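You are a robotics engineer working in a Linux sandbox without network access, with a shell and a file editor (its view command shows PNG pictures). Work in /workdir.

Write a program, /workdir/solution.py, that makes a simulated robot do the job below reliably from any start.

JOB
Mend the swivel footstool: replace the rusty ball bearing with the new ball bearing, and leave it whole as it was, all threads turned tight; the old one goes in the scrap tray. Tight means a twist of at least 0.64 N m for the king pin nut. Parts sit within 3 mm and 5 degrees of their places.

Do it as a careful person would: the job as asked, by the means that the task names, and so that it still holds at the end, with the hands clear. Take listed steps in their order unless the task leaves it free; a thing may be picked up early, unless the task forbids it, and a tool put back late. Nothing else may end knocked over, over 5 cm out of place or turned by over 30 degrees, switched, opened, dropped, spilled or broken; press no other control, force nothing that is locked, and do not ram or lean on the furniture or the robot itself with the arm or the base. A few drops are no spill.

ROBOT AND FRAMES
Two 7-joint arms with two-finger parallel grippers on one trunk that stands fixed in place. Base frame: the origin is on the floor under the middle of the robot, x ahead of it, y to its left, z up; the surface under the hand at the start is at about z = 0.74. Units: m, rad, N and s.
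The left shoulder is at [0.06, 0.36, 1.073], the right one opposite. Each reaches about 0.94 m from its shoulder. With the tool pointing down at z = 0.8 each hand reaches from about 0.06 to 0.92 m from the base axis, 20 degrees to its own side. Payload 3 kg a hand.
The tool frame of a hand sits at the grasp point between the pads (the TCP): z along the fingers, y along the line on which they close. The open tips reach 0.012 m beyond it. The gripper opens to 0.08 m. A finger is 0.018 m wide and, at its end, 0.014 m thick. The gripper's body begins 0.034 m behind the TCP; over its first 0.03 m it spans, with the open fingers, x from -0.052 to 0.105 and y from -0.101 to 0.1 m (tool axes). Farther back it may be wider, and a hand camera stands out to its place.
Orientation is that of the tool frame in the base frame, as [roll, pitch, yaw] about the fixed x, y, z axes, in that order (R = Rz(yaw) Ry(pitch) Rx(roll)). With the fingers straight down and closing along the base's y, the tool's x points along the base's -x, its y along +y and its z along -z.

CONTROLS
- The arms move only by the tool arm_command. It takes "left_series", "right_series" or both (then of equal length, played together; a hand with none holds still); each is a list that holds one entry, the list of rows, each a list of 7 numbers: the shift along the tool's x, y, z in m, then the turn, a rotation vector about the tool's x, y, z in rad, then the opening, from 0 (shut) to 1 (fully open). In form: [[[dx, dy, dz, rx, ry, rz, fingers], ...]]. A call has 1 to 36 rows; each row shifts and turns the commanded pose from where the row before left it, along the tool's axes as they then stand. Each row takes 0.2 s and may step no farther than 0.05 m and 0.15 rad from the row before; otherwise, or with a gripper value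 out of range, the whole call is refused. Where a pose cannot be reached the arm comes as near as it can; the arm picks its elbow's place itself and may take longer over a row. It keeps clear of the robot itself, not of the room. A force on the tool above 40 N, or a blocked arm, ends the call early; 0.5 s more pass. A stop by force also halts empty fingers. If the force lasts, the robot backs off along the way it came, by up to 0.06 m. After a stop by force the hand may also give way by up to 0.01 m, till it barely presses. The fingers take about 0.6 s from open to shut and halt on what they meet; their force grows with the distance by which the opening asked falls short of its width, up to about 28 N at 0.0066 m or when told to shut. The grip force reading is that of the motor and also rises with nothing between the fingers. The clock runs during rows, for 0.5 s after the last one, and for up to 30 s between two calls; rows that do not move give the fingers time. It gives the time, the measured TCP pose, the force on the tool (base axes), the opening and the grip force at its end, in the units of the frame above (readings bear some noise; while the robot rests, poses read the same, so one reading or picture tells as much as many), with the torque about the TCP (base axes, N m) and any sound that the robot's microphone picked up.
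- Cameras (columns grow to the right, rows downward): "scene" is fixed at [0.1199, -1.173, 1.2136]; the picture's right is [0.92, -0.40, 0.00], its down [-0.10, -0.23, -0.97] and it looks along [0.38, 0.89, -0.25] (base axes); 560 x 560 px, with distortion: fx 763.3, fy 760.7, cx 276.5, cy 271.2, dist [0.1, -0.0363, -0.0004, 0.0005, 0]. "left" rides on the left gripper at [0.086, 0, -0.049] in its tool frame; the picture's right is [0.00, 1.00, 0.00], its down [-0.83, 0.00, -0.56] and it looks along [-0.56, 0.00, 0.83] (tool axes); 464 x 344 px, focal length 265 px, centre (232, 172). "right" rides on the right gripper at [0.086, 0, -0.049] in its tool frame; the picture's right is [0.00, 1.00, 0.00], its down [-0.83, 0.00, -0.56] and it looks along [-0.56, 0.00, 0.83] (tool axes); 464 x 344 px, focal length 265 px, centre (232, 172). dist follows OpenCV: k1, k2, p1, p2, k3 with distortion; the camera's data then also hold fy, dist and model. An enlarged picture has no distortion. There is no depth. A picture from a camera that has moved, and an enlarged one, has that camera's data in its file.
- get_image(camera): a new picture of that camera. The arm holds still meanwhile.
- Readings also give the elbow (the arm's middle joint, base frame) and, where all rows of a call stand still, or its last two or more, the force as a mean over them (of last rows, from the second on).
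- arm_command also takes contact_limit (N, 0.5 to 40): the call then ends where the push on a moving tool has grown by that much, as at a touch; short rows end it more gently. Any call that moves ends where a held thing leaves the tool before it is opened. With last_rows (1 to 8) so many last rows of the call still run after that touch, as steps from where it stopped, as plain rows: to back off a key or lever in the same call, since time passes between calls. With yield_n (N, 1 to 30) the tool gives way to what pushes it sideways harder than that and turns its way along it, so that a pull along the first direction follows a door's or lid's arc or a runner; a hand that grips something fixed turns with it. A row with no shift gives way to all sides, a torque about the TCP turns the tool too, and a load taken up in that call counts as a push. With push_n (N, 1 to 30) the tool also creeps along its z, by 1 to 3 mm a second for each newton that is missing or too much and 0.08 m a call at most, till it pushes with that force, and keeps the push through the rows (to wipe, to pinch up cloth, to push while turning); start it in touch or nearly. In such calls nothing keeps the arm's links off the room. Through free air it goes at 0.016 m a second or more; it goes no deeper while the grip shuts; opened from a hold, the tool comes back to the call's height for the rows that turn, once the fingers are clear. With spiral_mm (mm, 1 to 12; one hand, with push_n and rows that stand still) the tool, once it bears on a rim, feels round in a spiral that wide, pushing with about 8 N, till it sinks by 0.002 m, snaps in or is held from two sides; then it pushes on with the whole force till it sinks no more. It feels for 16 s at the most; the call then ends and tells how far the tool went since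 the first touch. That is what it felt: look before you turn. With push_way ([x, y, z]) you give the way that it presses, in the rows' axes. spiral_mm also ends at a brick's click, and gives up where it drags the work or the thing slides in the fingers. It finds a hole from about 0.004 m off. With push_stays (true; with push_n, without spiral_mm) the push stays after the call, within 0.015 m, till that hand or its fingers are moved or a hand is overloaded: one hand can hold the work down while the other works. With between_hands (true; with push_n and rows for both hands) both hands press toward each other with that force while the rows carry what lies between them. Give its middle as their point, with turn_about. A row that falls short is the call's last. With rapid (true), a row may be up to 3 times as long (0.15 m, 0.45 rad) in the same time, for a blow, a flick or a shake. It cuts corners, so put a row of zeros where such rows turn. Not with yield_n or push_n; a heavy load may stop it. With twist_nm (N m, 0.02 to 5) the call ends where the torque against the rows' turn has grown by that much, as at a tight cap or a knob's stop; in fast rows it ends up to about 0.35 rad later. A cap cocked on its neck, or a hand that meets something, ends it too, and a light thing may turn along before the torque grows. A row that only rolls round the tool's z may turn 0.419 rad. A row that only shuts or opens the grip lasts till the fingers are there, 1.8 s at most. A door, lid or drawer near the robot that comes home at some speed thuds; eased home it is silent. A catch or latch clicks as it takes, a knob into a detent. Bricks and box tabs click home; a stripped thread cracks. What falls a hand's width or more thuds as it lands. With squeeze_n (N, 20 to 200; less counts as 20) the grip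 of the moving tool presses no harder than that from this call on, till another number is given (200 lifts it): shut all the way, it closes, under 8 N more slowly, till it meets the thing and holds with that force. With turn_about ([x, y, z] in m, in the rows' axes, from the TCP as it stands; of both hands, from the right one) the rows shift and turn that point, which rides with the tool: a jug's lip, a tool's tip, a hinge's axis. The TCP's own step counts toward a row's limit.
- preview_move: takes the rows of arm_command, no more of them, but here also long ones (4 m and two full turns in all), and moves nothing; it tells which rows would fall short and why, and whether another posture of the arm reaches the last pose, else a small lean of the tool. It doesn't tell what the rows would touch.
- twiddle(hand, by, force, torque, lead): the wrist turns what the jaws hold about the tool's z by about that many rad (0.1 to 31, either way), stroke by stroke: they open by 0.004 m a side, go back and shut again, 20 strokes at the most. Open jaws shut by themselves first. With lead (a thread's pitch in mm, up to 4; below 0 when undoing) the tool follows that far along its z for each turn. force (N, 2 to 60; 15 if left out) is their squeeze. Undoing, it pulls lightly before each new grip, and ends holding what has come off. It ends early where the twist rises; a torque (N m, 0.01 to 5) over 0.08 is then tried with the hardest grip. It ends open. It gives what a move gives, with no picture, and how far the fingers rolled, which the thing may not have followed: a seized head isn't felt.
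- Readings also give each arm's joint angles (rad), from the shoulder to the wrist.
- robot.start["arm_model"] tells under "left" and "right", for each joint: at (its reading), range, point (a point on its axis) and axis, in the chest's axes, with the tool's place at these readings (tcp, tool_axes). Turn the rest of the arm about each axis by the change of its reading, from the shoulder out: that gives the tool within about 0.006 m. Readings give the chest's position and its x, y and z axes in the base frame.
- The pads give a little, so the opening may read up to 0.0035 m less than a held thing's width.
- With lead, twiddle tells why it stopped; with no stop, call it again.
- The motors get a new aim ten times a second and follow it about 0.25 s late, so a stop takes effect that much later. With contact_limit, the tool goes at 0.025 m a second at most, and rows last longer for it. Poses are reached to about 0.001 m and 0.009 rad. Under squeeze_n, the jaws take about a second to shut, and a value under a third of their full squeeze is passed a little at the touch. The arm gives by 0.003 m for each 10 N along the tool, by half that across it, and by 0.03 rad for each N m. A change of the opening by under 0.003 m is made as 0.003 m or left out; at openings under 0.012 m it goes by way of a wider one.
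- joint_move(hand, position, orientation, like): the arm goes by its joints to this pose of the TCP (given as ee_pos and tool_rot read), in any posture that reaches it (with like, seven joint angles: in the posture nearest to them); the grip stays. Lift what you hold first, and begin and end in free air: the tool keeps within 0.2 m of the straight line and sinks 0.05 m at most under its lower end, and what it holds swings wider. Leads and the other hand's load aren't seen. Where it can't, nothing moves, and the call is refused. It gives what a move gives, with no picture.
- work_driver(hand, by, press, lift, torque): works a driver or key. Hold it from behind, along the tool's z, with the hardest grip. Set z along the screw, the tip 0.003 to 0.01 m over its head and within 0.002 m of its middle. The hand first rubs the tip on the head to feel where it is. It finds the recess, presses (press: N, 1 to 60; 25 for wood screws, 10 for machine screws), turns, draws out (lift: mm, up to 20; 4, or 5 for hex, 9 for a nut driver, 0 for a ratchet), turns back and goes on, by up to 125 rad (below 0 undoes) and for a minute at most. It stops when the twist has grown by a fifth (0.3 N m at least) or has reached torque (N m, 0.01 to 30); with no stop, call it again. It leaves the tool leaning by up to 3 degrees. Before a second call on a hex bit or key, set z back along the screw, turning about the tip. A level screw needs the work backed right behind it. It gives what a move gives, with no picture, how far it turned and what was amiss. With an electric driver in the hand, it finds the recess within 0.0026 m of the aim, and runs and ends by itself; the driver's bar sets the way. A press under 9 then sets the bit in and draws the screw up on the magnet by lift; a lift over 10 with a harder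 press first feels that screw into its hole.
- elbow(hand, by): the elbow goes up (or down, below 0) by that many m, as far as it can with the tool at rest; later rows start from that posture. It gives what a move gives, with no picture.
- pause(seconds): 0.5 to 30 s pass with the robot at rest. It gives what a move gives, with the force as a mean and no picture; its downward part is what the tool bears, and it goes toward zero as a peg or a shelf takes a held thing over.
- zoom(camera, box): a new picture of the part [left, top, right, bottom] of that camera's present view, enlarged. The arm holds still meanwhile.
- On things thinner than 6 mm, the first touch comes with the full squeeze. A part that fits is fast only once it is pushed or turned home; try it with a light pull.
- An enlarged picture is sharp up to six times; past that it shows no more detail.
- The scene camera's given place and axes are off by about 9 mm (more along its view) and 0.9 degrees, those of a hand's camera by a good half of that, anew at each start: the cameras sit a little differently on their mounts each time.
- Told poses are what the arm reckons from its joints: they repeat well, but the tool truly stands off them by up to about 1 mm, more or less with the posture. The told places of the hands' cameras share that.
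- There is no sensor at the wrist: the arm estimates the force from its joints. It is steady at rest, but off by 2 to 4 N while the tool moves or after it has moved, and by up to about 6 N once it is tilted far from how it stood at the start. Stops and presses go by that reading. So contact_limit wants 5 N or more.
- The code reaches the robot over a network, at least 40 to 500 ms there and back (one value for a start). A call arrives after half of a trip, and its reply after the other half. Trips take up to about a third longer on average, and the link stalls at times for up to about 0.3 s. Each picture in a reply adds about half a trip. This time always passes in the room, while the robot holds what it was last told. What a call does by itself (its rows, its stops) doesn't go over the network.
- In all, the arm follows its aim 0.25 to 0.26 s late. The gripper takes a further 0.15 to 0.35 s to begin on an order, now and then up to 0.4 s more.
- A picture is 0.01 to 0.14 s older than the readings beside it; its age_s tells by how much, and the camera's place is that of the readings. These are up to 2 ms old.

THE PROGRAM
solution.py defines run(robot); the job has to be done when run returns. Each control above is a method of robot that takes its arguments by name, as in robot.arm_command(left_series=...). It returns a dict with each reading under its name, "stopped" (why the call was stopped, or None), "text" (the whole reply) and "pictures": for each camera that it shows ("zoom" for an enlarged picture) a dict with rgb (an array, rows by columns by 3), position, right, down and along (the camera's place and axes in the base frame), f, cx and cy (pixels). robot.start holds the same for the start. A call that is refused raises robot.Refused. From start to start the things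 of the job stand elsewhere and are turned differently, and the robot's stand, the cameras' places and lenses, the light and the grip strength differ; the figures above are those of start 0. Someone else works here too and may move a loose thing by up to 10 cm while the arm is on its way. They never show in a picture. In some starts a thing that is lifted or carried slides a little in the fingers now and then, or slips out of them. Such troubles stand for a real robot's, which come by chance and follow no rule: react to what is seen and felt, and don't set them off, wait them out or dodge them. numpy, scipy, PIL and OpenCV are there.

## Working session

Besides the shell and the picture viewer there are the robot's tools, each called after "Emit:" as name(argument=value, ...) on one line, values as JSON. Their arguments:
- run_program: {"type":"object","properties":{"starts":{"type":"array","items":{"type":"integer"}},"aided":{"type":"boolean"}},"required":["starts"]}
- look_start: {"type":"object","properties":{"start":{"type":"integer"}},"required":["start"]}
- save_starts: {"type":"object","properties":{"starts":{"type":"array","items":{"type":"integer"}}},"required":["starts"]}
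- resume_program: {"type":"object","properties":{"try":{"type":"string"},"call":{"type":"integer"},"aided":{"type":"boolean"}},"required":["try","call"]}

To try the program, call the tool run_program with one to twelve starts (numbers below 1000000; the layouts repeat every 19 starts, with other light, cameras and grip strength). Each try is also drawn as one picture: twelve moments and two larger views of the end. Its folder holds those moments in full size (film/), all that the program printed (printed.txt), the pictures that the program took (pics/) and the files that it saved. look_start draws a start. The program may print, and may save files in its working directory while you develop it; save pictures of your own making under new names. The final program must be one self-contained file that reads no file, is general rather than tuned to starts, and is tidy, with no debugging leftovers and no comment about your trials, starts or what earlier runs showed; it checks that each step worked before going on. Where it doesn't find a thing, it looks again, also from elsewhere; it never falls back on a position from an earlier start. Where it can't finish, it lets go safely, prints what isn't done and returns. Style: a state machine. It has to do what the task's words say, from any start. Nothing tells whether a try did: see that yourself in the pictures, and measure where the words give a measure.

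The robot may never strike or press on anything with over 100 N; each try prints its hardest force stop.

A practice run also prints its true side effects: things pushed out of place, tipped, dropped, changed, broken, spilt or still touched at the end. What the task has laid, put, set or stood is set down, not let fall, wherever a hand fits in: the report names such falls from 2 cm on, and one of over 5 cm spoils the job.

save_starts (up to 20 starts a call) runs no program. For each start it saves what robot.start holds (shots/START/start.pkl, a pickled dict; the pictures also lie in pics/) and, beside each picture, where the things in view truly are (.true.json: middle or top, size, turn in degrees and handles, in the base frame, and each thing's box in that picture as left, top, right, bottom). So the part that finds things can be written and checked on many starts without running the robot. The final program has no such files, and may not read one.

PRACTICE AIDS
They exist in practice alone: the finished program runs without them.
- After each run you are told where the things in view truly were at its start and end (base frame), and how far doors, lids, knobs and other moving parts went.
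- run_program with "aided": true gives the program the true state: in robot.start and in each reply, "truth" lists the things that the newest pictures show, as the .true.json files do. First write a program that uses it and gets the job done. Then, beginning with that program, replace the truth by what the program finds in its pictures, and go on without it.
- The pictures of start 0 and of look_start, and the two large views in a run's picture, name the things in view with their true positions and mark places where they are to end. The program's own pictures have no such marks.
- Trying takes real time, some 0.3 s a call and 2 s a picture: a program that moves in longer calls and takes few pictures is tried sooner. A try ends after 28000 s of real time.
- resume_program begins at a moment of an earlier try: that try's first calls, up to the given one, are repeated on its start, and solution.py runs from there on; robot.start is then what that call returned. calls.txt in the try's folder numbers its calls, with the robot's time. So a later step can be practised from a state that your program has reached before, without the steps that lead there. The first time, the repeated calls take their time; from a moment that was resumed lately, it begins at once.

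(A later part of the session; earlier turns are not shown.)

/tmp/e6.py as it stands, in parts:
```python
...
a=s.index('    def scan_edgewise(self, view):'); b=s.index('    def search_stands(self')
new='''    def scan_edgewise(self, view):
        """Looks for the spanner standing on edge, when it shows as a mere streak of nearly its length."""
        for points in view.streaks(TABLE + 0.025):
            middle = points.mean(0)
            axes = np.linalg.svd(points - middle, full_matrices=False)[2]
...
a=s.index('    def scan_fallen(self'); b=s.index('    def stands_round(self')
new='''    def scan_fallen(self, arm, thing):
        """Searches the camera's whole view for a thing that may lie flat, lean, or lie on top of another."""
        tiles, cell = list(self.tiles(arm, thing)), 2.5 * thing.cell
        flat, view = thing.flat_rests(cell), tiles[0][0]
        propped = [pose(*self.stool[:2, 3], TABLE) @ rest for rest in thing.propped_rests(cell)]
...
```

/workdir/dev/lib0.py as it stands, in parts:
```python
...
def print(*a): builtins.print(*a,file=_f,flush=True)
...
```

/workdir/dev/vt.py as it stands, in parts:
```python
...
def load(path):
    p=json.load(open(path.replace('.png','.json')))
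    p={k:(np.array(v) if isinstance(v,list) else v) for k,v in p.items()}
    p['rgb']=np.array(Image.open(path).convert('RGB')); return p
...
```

View /tmp/ends.png

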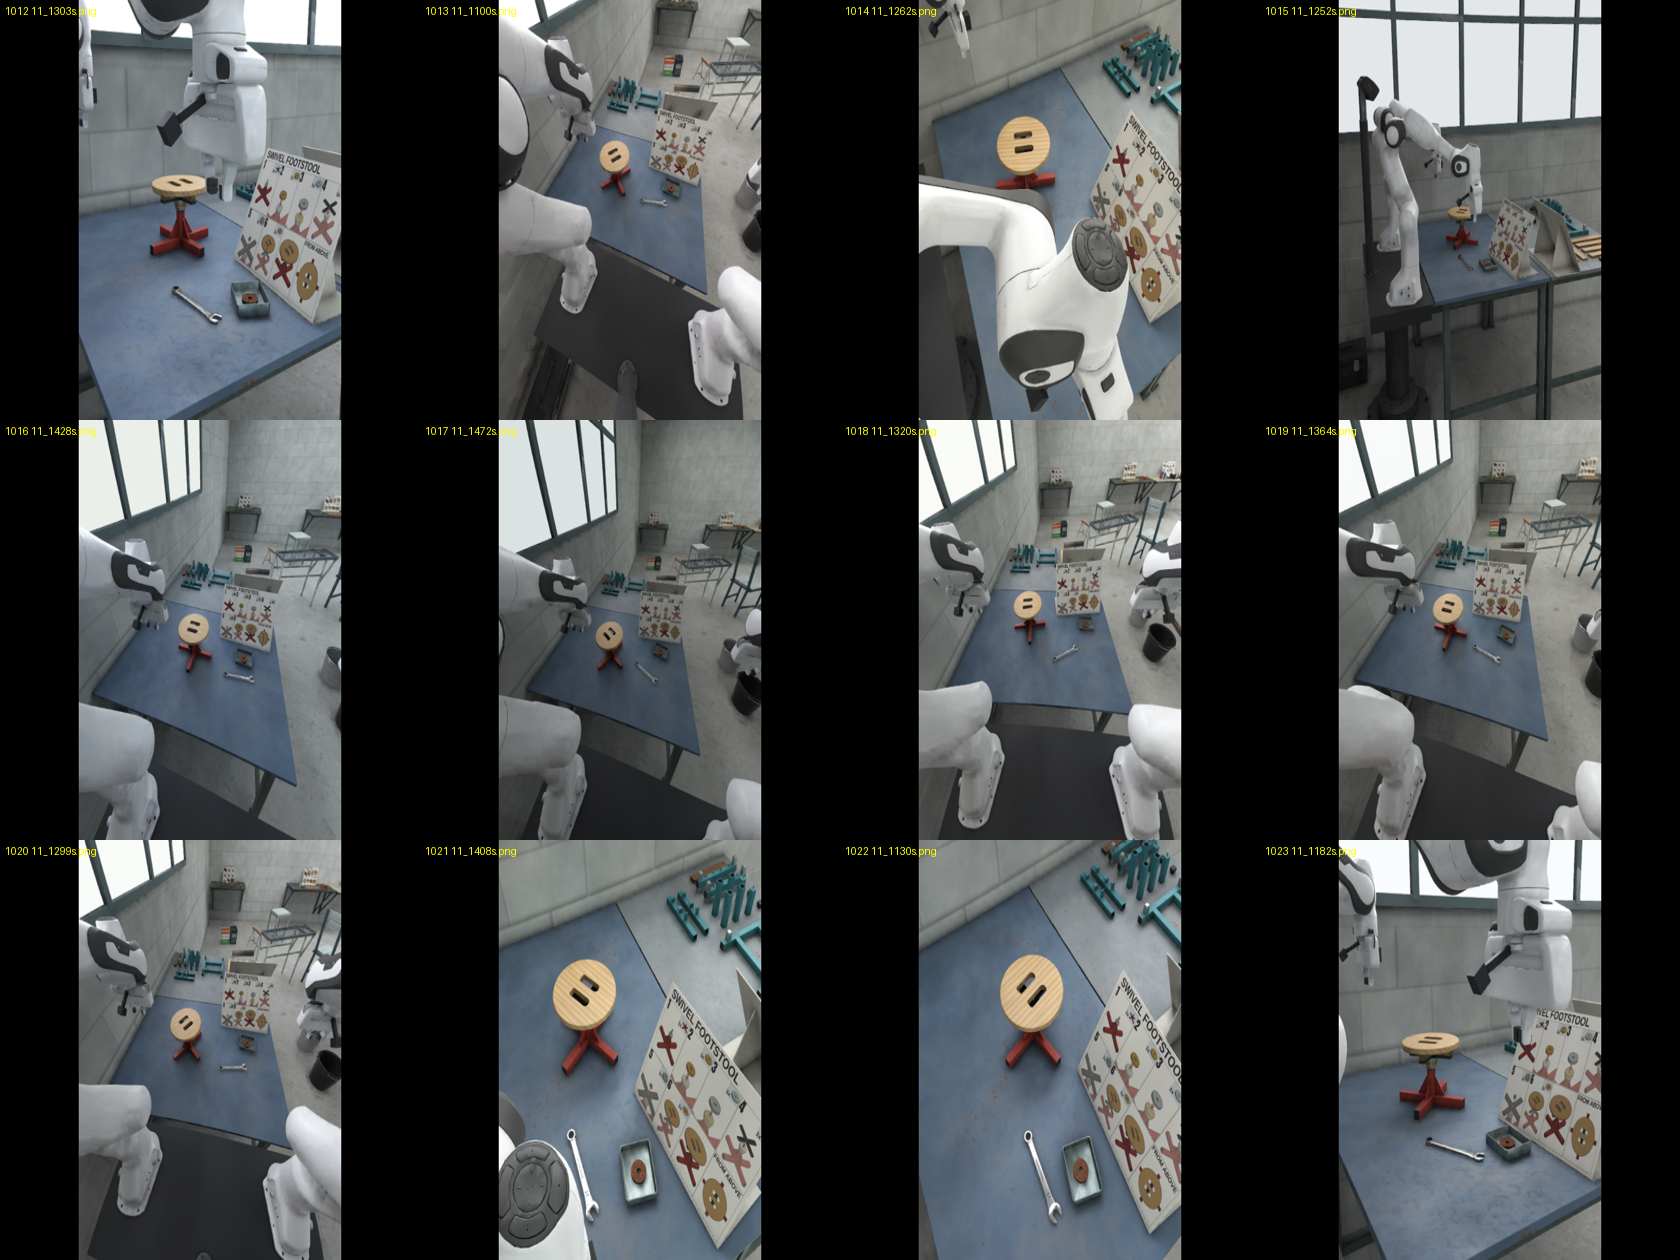

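View /workdir/runs/056_start1017/film.png

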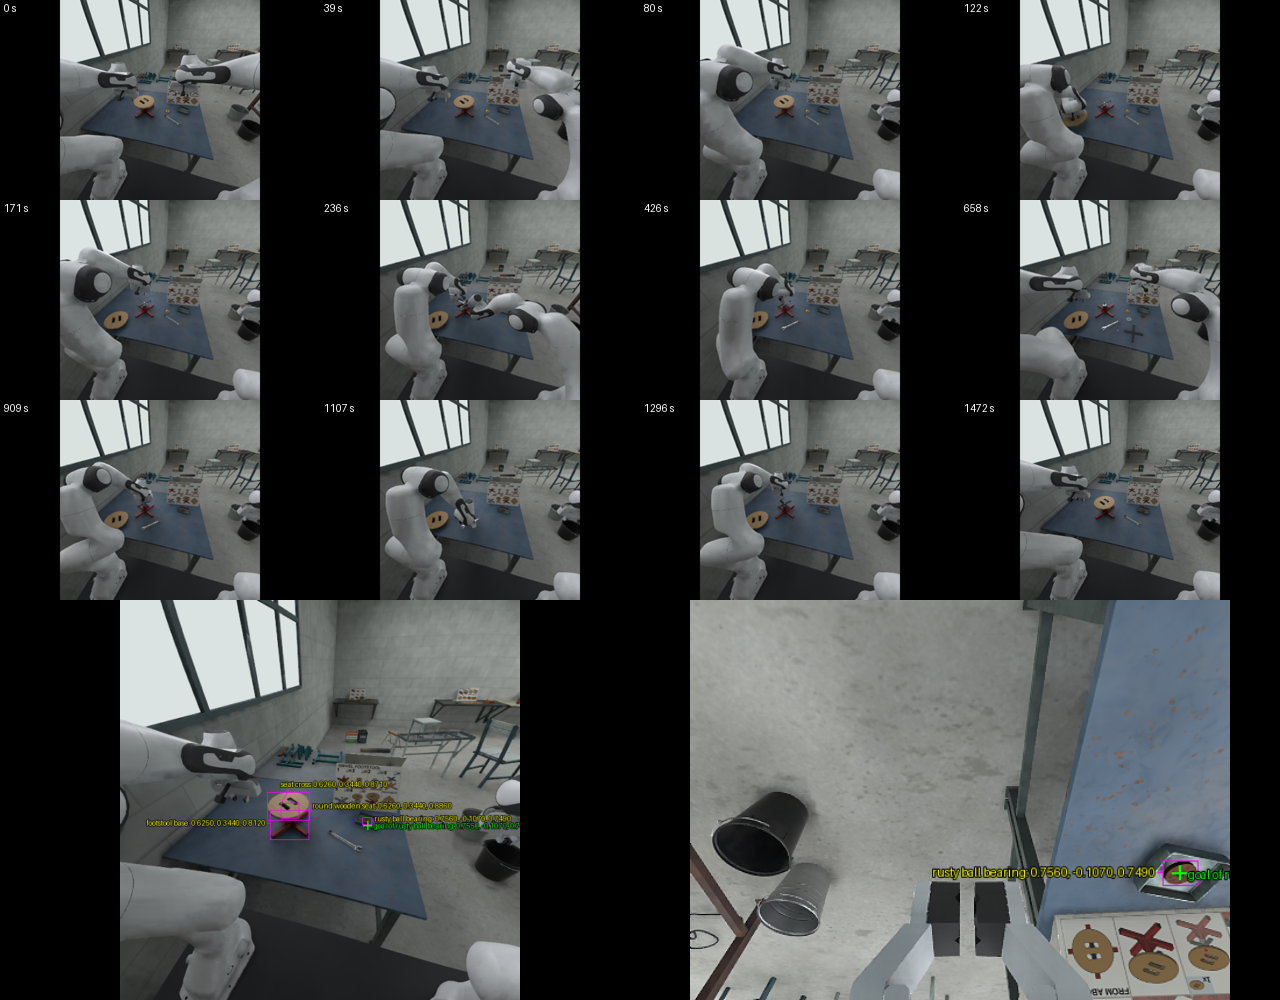

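```bash
cd /workdir/runs/056_start1017; wc -l calls.txt; head -5 calls.txt | cut -c1-260; ls pics | grep png | wc -l; ls pics | grep png | sed -n 85,140p | tr '\n' ' '; echo; awk 'NR>=470 && NR<=600' calls.txt | cut -c1-170
```

```text
641 calls.txt
1 1.2 s pause
2 1.5 s get_image
3 2.9 s pause
4 3.2 s get_image
5 6.8 s arm_command
135
385_zoom.png 386_zoom.png 394_zoom.png 398_zoom.png 406_zoom.png 407_zoom.png 416_zoom.png 419_zoom.png 427_left.png 428_zoom.png 441_zoom.png 444_zoom.png 452_zoom.png 453_zoom.png 474_zoom.png 483_zoom.png 484_zoom.png 493_zoom.png 494_zoom.png 502_zoom.png 504_zoom.png 507_zoom.png 515_zoom.png 518_left.png 519_zoom.png 524_zoom.png 528_zoom.png 553_left.png 554_zoom.png 557_zoom.png 558_zoom.png 561_zoom.png 569_zoom.png 572_zoom.png 576_zoom.png 596_zoom.png 601_zoom.png 604_zoom.png 605_zoom.png 609_zoom.png 623_zoom.png 643_zoom.png 653_zoom.png 657_zoom.png 663_zoom.png 667_zoom.png 670_zoom.png 673_zoom.png 676_left.png 686_zoom.png 696_left.png 
470 1122.8 s arm_command
471 1124.7 s arm_command
472 1125.9 s arm_command
473 1126.2 s zoom
474 1128.4 s arm_command
475 1131.8 s arm_command
476 1133.0 s arm_command
477 1133.3 s zoom
478 1138.6 s arm_command
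479 1140.0 s arm_command
480 1144.4 s arm_command
481 1151.4 s arm_command
482 1153.2 s arm_command
483 1156.0 s arm_command
484 1158.7 s arm_command
485 1161.7 s arm_command
486 1165.1 s arm_command
487 1166.9 s arm_command
488 1170.5 s arm_command
489 1183.0 s arm_command
490 1185.8 s arm_command
491 1187.7 s arm_command
492 1189.3 s arm_command
493 1190.9 s arm_command
494 1192.5 s arm_command
495 1194.3 s arm_command
496 1195.7 s arm_command
497 1197.0 s arm_command
498 1200.0 s arm_command
499 1201.6 s arm_command
500 1202.8 s arm_command
501 1203.2 s get_image
502 1206.6 s zoom
503 1209.6 s arm_command
504 1210.8 s arm_command
505 1211.1 s zoom
506 1211.8 s zoom
507 1214.6 s arm_command
508 1216.0 s arm_command
509 1216.3 s zoom
510 1218.3 s arm_command
511 1219.6 s arm_command
512 1222.8 s arm_command
513 1224.6 s arm_command
514 1227.4 s arm_command
515 1229.6 s arm_command
516 1229.9 s zoom
517 1233.8 s arm_command
518 1235.0 s arm_command
519 1235.3 s zoom
520 1236.8 s arm_command
521 1238.2 s arm_command
522 1239.4 s arm_command
523 1239.7 s zoom
524 1241.1 s arm_command
525 1242.3 s arm_command
526 1249.0 s arm_command
527 1250.2 s arm_command
528 1251.4 s arm_command
529 1252.6 s arm_command
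530 1260.6 s arm_command
531 1264.0 s arm_command
532 1265.3 s arm_command
533 1266.5 s arm_command
534 1274.5 s arm_command
535 1278.0 s arm_command
536 1279.2 s arm_command
537 1280.4 s arm_command
538 1281.6 s arm_command
539 1282.8 s arm_command
540 1284.0 s arm_command
541 1287.0 s arm_command
542 1288.5 s arm_command
543 1288.8 s zoom
544 1293.2 s arm_command
545 1295.7 s arm_command
546 1296.8 s arm_command
547 1297.2 s zoom
548 1299.7 s arm_command
549 1301.0 s arm_command
550 1301.3 s zoom
551 1301.8 s zoom
552 1303.5 s arm_command
553 1304.9 s arm_command
554 1306.3 s arm_command
555 1306.6 s zoom
556 1308.0 s arm_command
557 1309.2 s arm_command
558 1310.6 s arm_command
559 1318.6 s arm_command
560 1322.1 s arm_command
561 1323.3 s arm_command
562 1324.5 s arm_command
563 1330.1 s arm_command
564 1331.3 s arm_command
565 1332.5 s arm_command
566 1340.6 s arm_command
567 1344.0 s arm_command
568 1345.2 s arm_command
569 1345.5 s zoom
570 1349.9 s arm_command
571 1351.1 s arm_command
572 1353.5 s arm_command
573 1356.0 s arm_command
574 1358.5 s arm_command
575 1360.3 s arm_command
576 1361.7 s arm_command
577 1363.9 s arm_command
578 1365.1 s arm_command
579 1366.3 s arm_command
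580 1367.5 s arm_command
581 1368.8 s arm_command
582 1370.0 s arm_command
583 1371.2 s arm_command
584 1372.4 s arm_command
585 1373.7 s arm_command
586 1374.9 s arm_command
587 1376.7 s arm_command
588 1377.0 s zoom
589 1381.4 s arm_command
590 1383.8 s arm_command
591 1386.4 s arm_command
592 1388.8 s arm_command
593 1392.9 s arm_command
594 1394.1 s arm_command
595 1395.4 s arm_command
596 1397.0 s arm_command
597 1399.0 s arm_command
598 1399.3 s zoom
599 1400.8 s arm_command
600 1404.8 s arm_command
```

```bash
cd /workdir/runs/056_start1017; python3 - <<'E'
from PIL import Image, ImageDraw
names="554_zoom 558_zoom 561_zoom 569_zoom 572_zoom 576_zoom 596_zoom 601_zoom 604_zoom 605_zoom 609_zoom 623_zoom".split()
M=Image.new('RGB',(464*4,344*3))
for i,n in enumerate(names):
    im=Image.open(f'pics/{n}.png').convert('RGB'); im.thumbnail((464,344))
    ImageDraw.Draw(im).text((5,5),n,fill=(255,255,0))
    M.paste(im,(464*(i%4),344*(i//4)))
M.save('/tmp/a.png')
E
cat pics/596_zoom.json | head -30
```

```text
{"position": [0.6362, 0.3565, 0.9387], "right": [-0.4655, 0.885, -0.0034], "down": [0.7073, 0.3743, 0.5997], "along": [0.532, 0.2768, -0.8003], "f": 454.7, "cx": 249.2, "cy": 295.6, "age_s": 0.023}
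```

View /tmp/a.png

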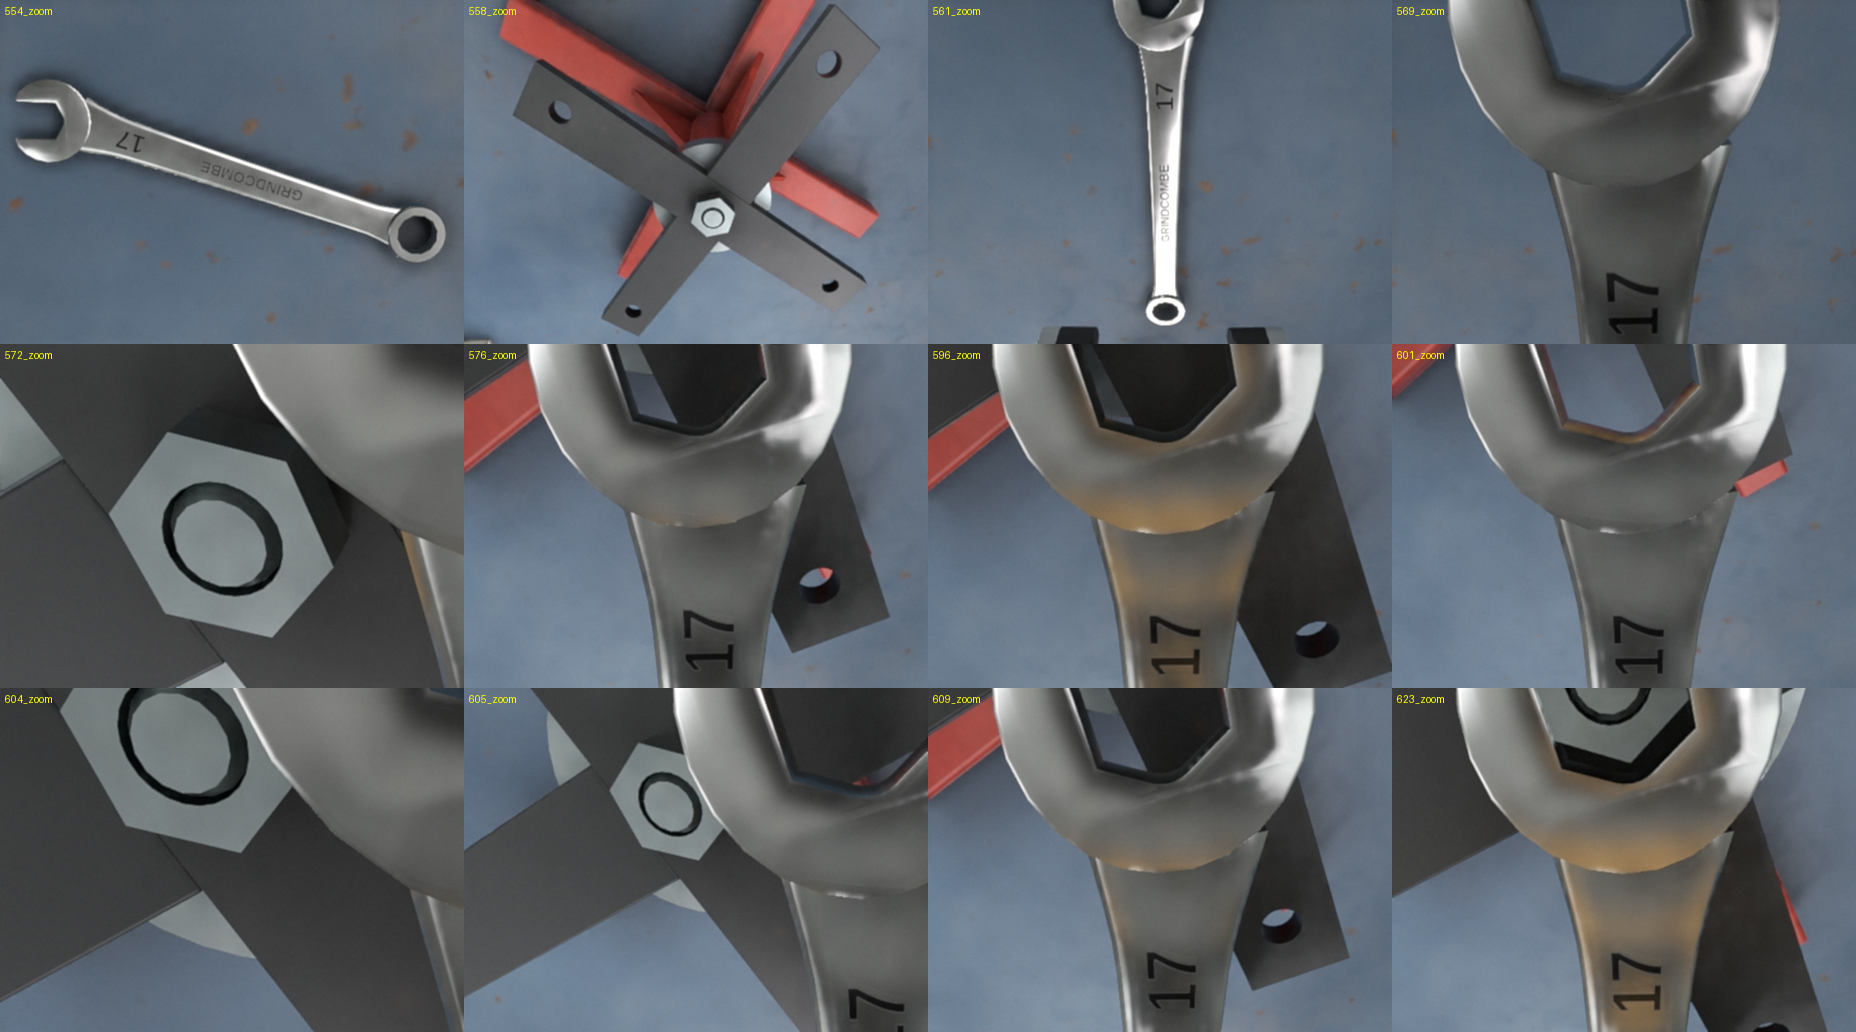

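```bash
cd /workdir/runs/056_start1017; python3 - <<'E'
import json, numpy as np
from PIL import Image
def at(n,u,v):
    c=json.load(open(f'pics/{n}.json')); w,h=Image.open(f'pics/{n}.png').size
    s=max(w/464,h/344,1); u*=s; v*=s
    d=np.array(c['along'])+np.array(c['right'])*(u-c['cx'])/c['f']+np.array(c['down'])*(v-c['cy'])/c['f']
    p=np.array(c['position']); return (p+d*(0.8846-p[2])/d[2])[:2]*1000
a=at('572_zoom',222,194); b=at('605_zoom',206,115)
print(a,b,b-a,np.linalg.norm(b-a))
E
cd /workdir; cmp solution.py runs/056_start1017/solution.py && echo "solution.py is the file that was run"; for s in $(seq 1012 1023); do echo -n "$s: "; grep -c slipped runs/056_start$s/printed.txt; done
```

```text
[633.73848539 351.79355931] [623.60482825 345.69438504] [-10.13365713  -6.09917428] 11.8275497796175
solution.py is the file that was run
1012: 0
1013: 0
1014: 2
1015: 1
1016: 0
1017: 2
1018: 0
1019: 2
1020: 0
1021: 0
1022: 0
1023: 0
```

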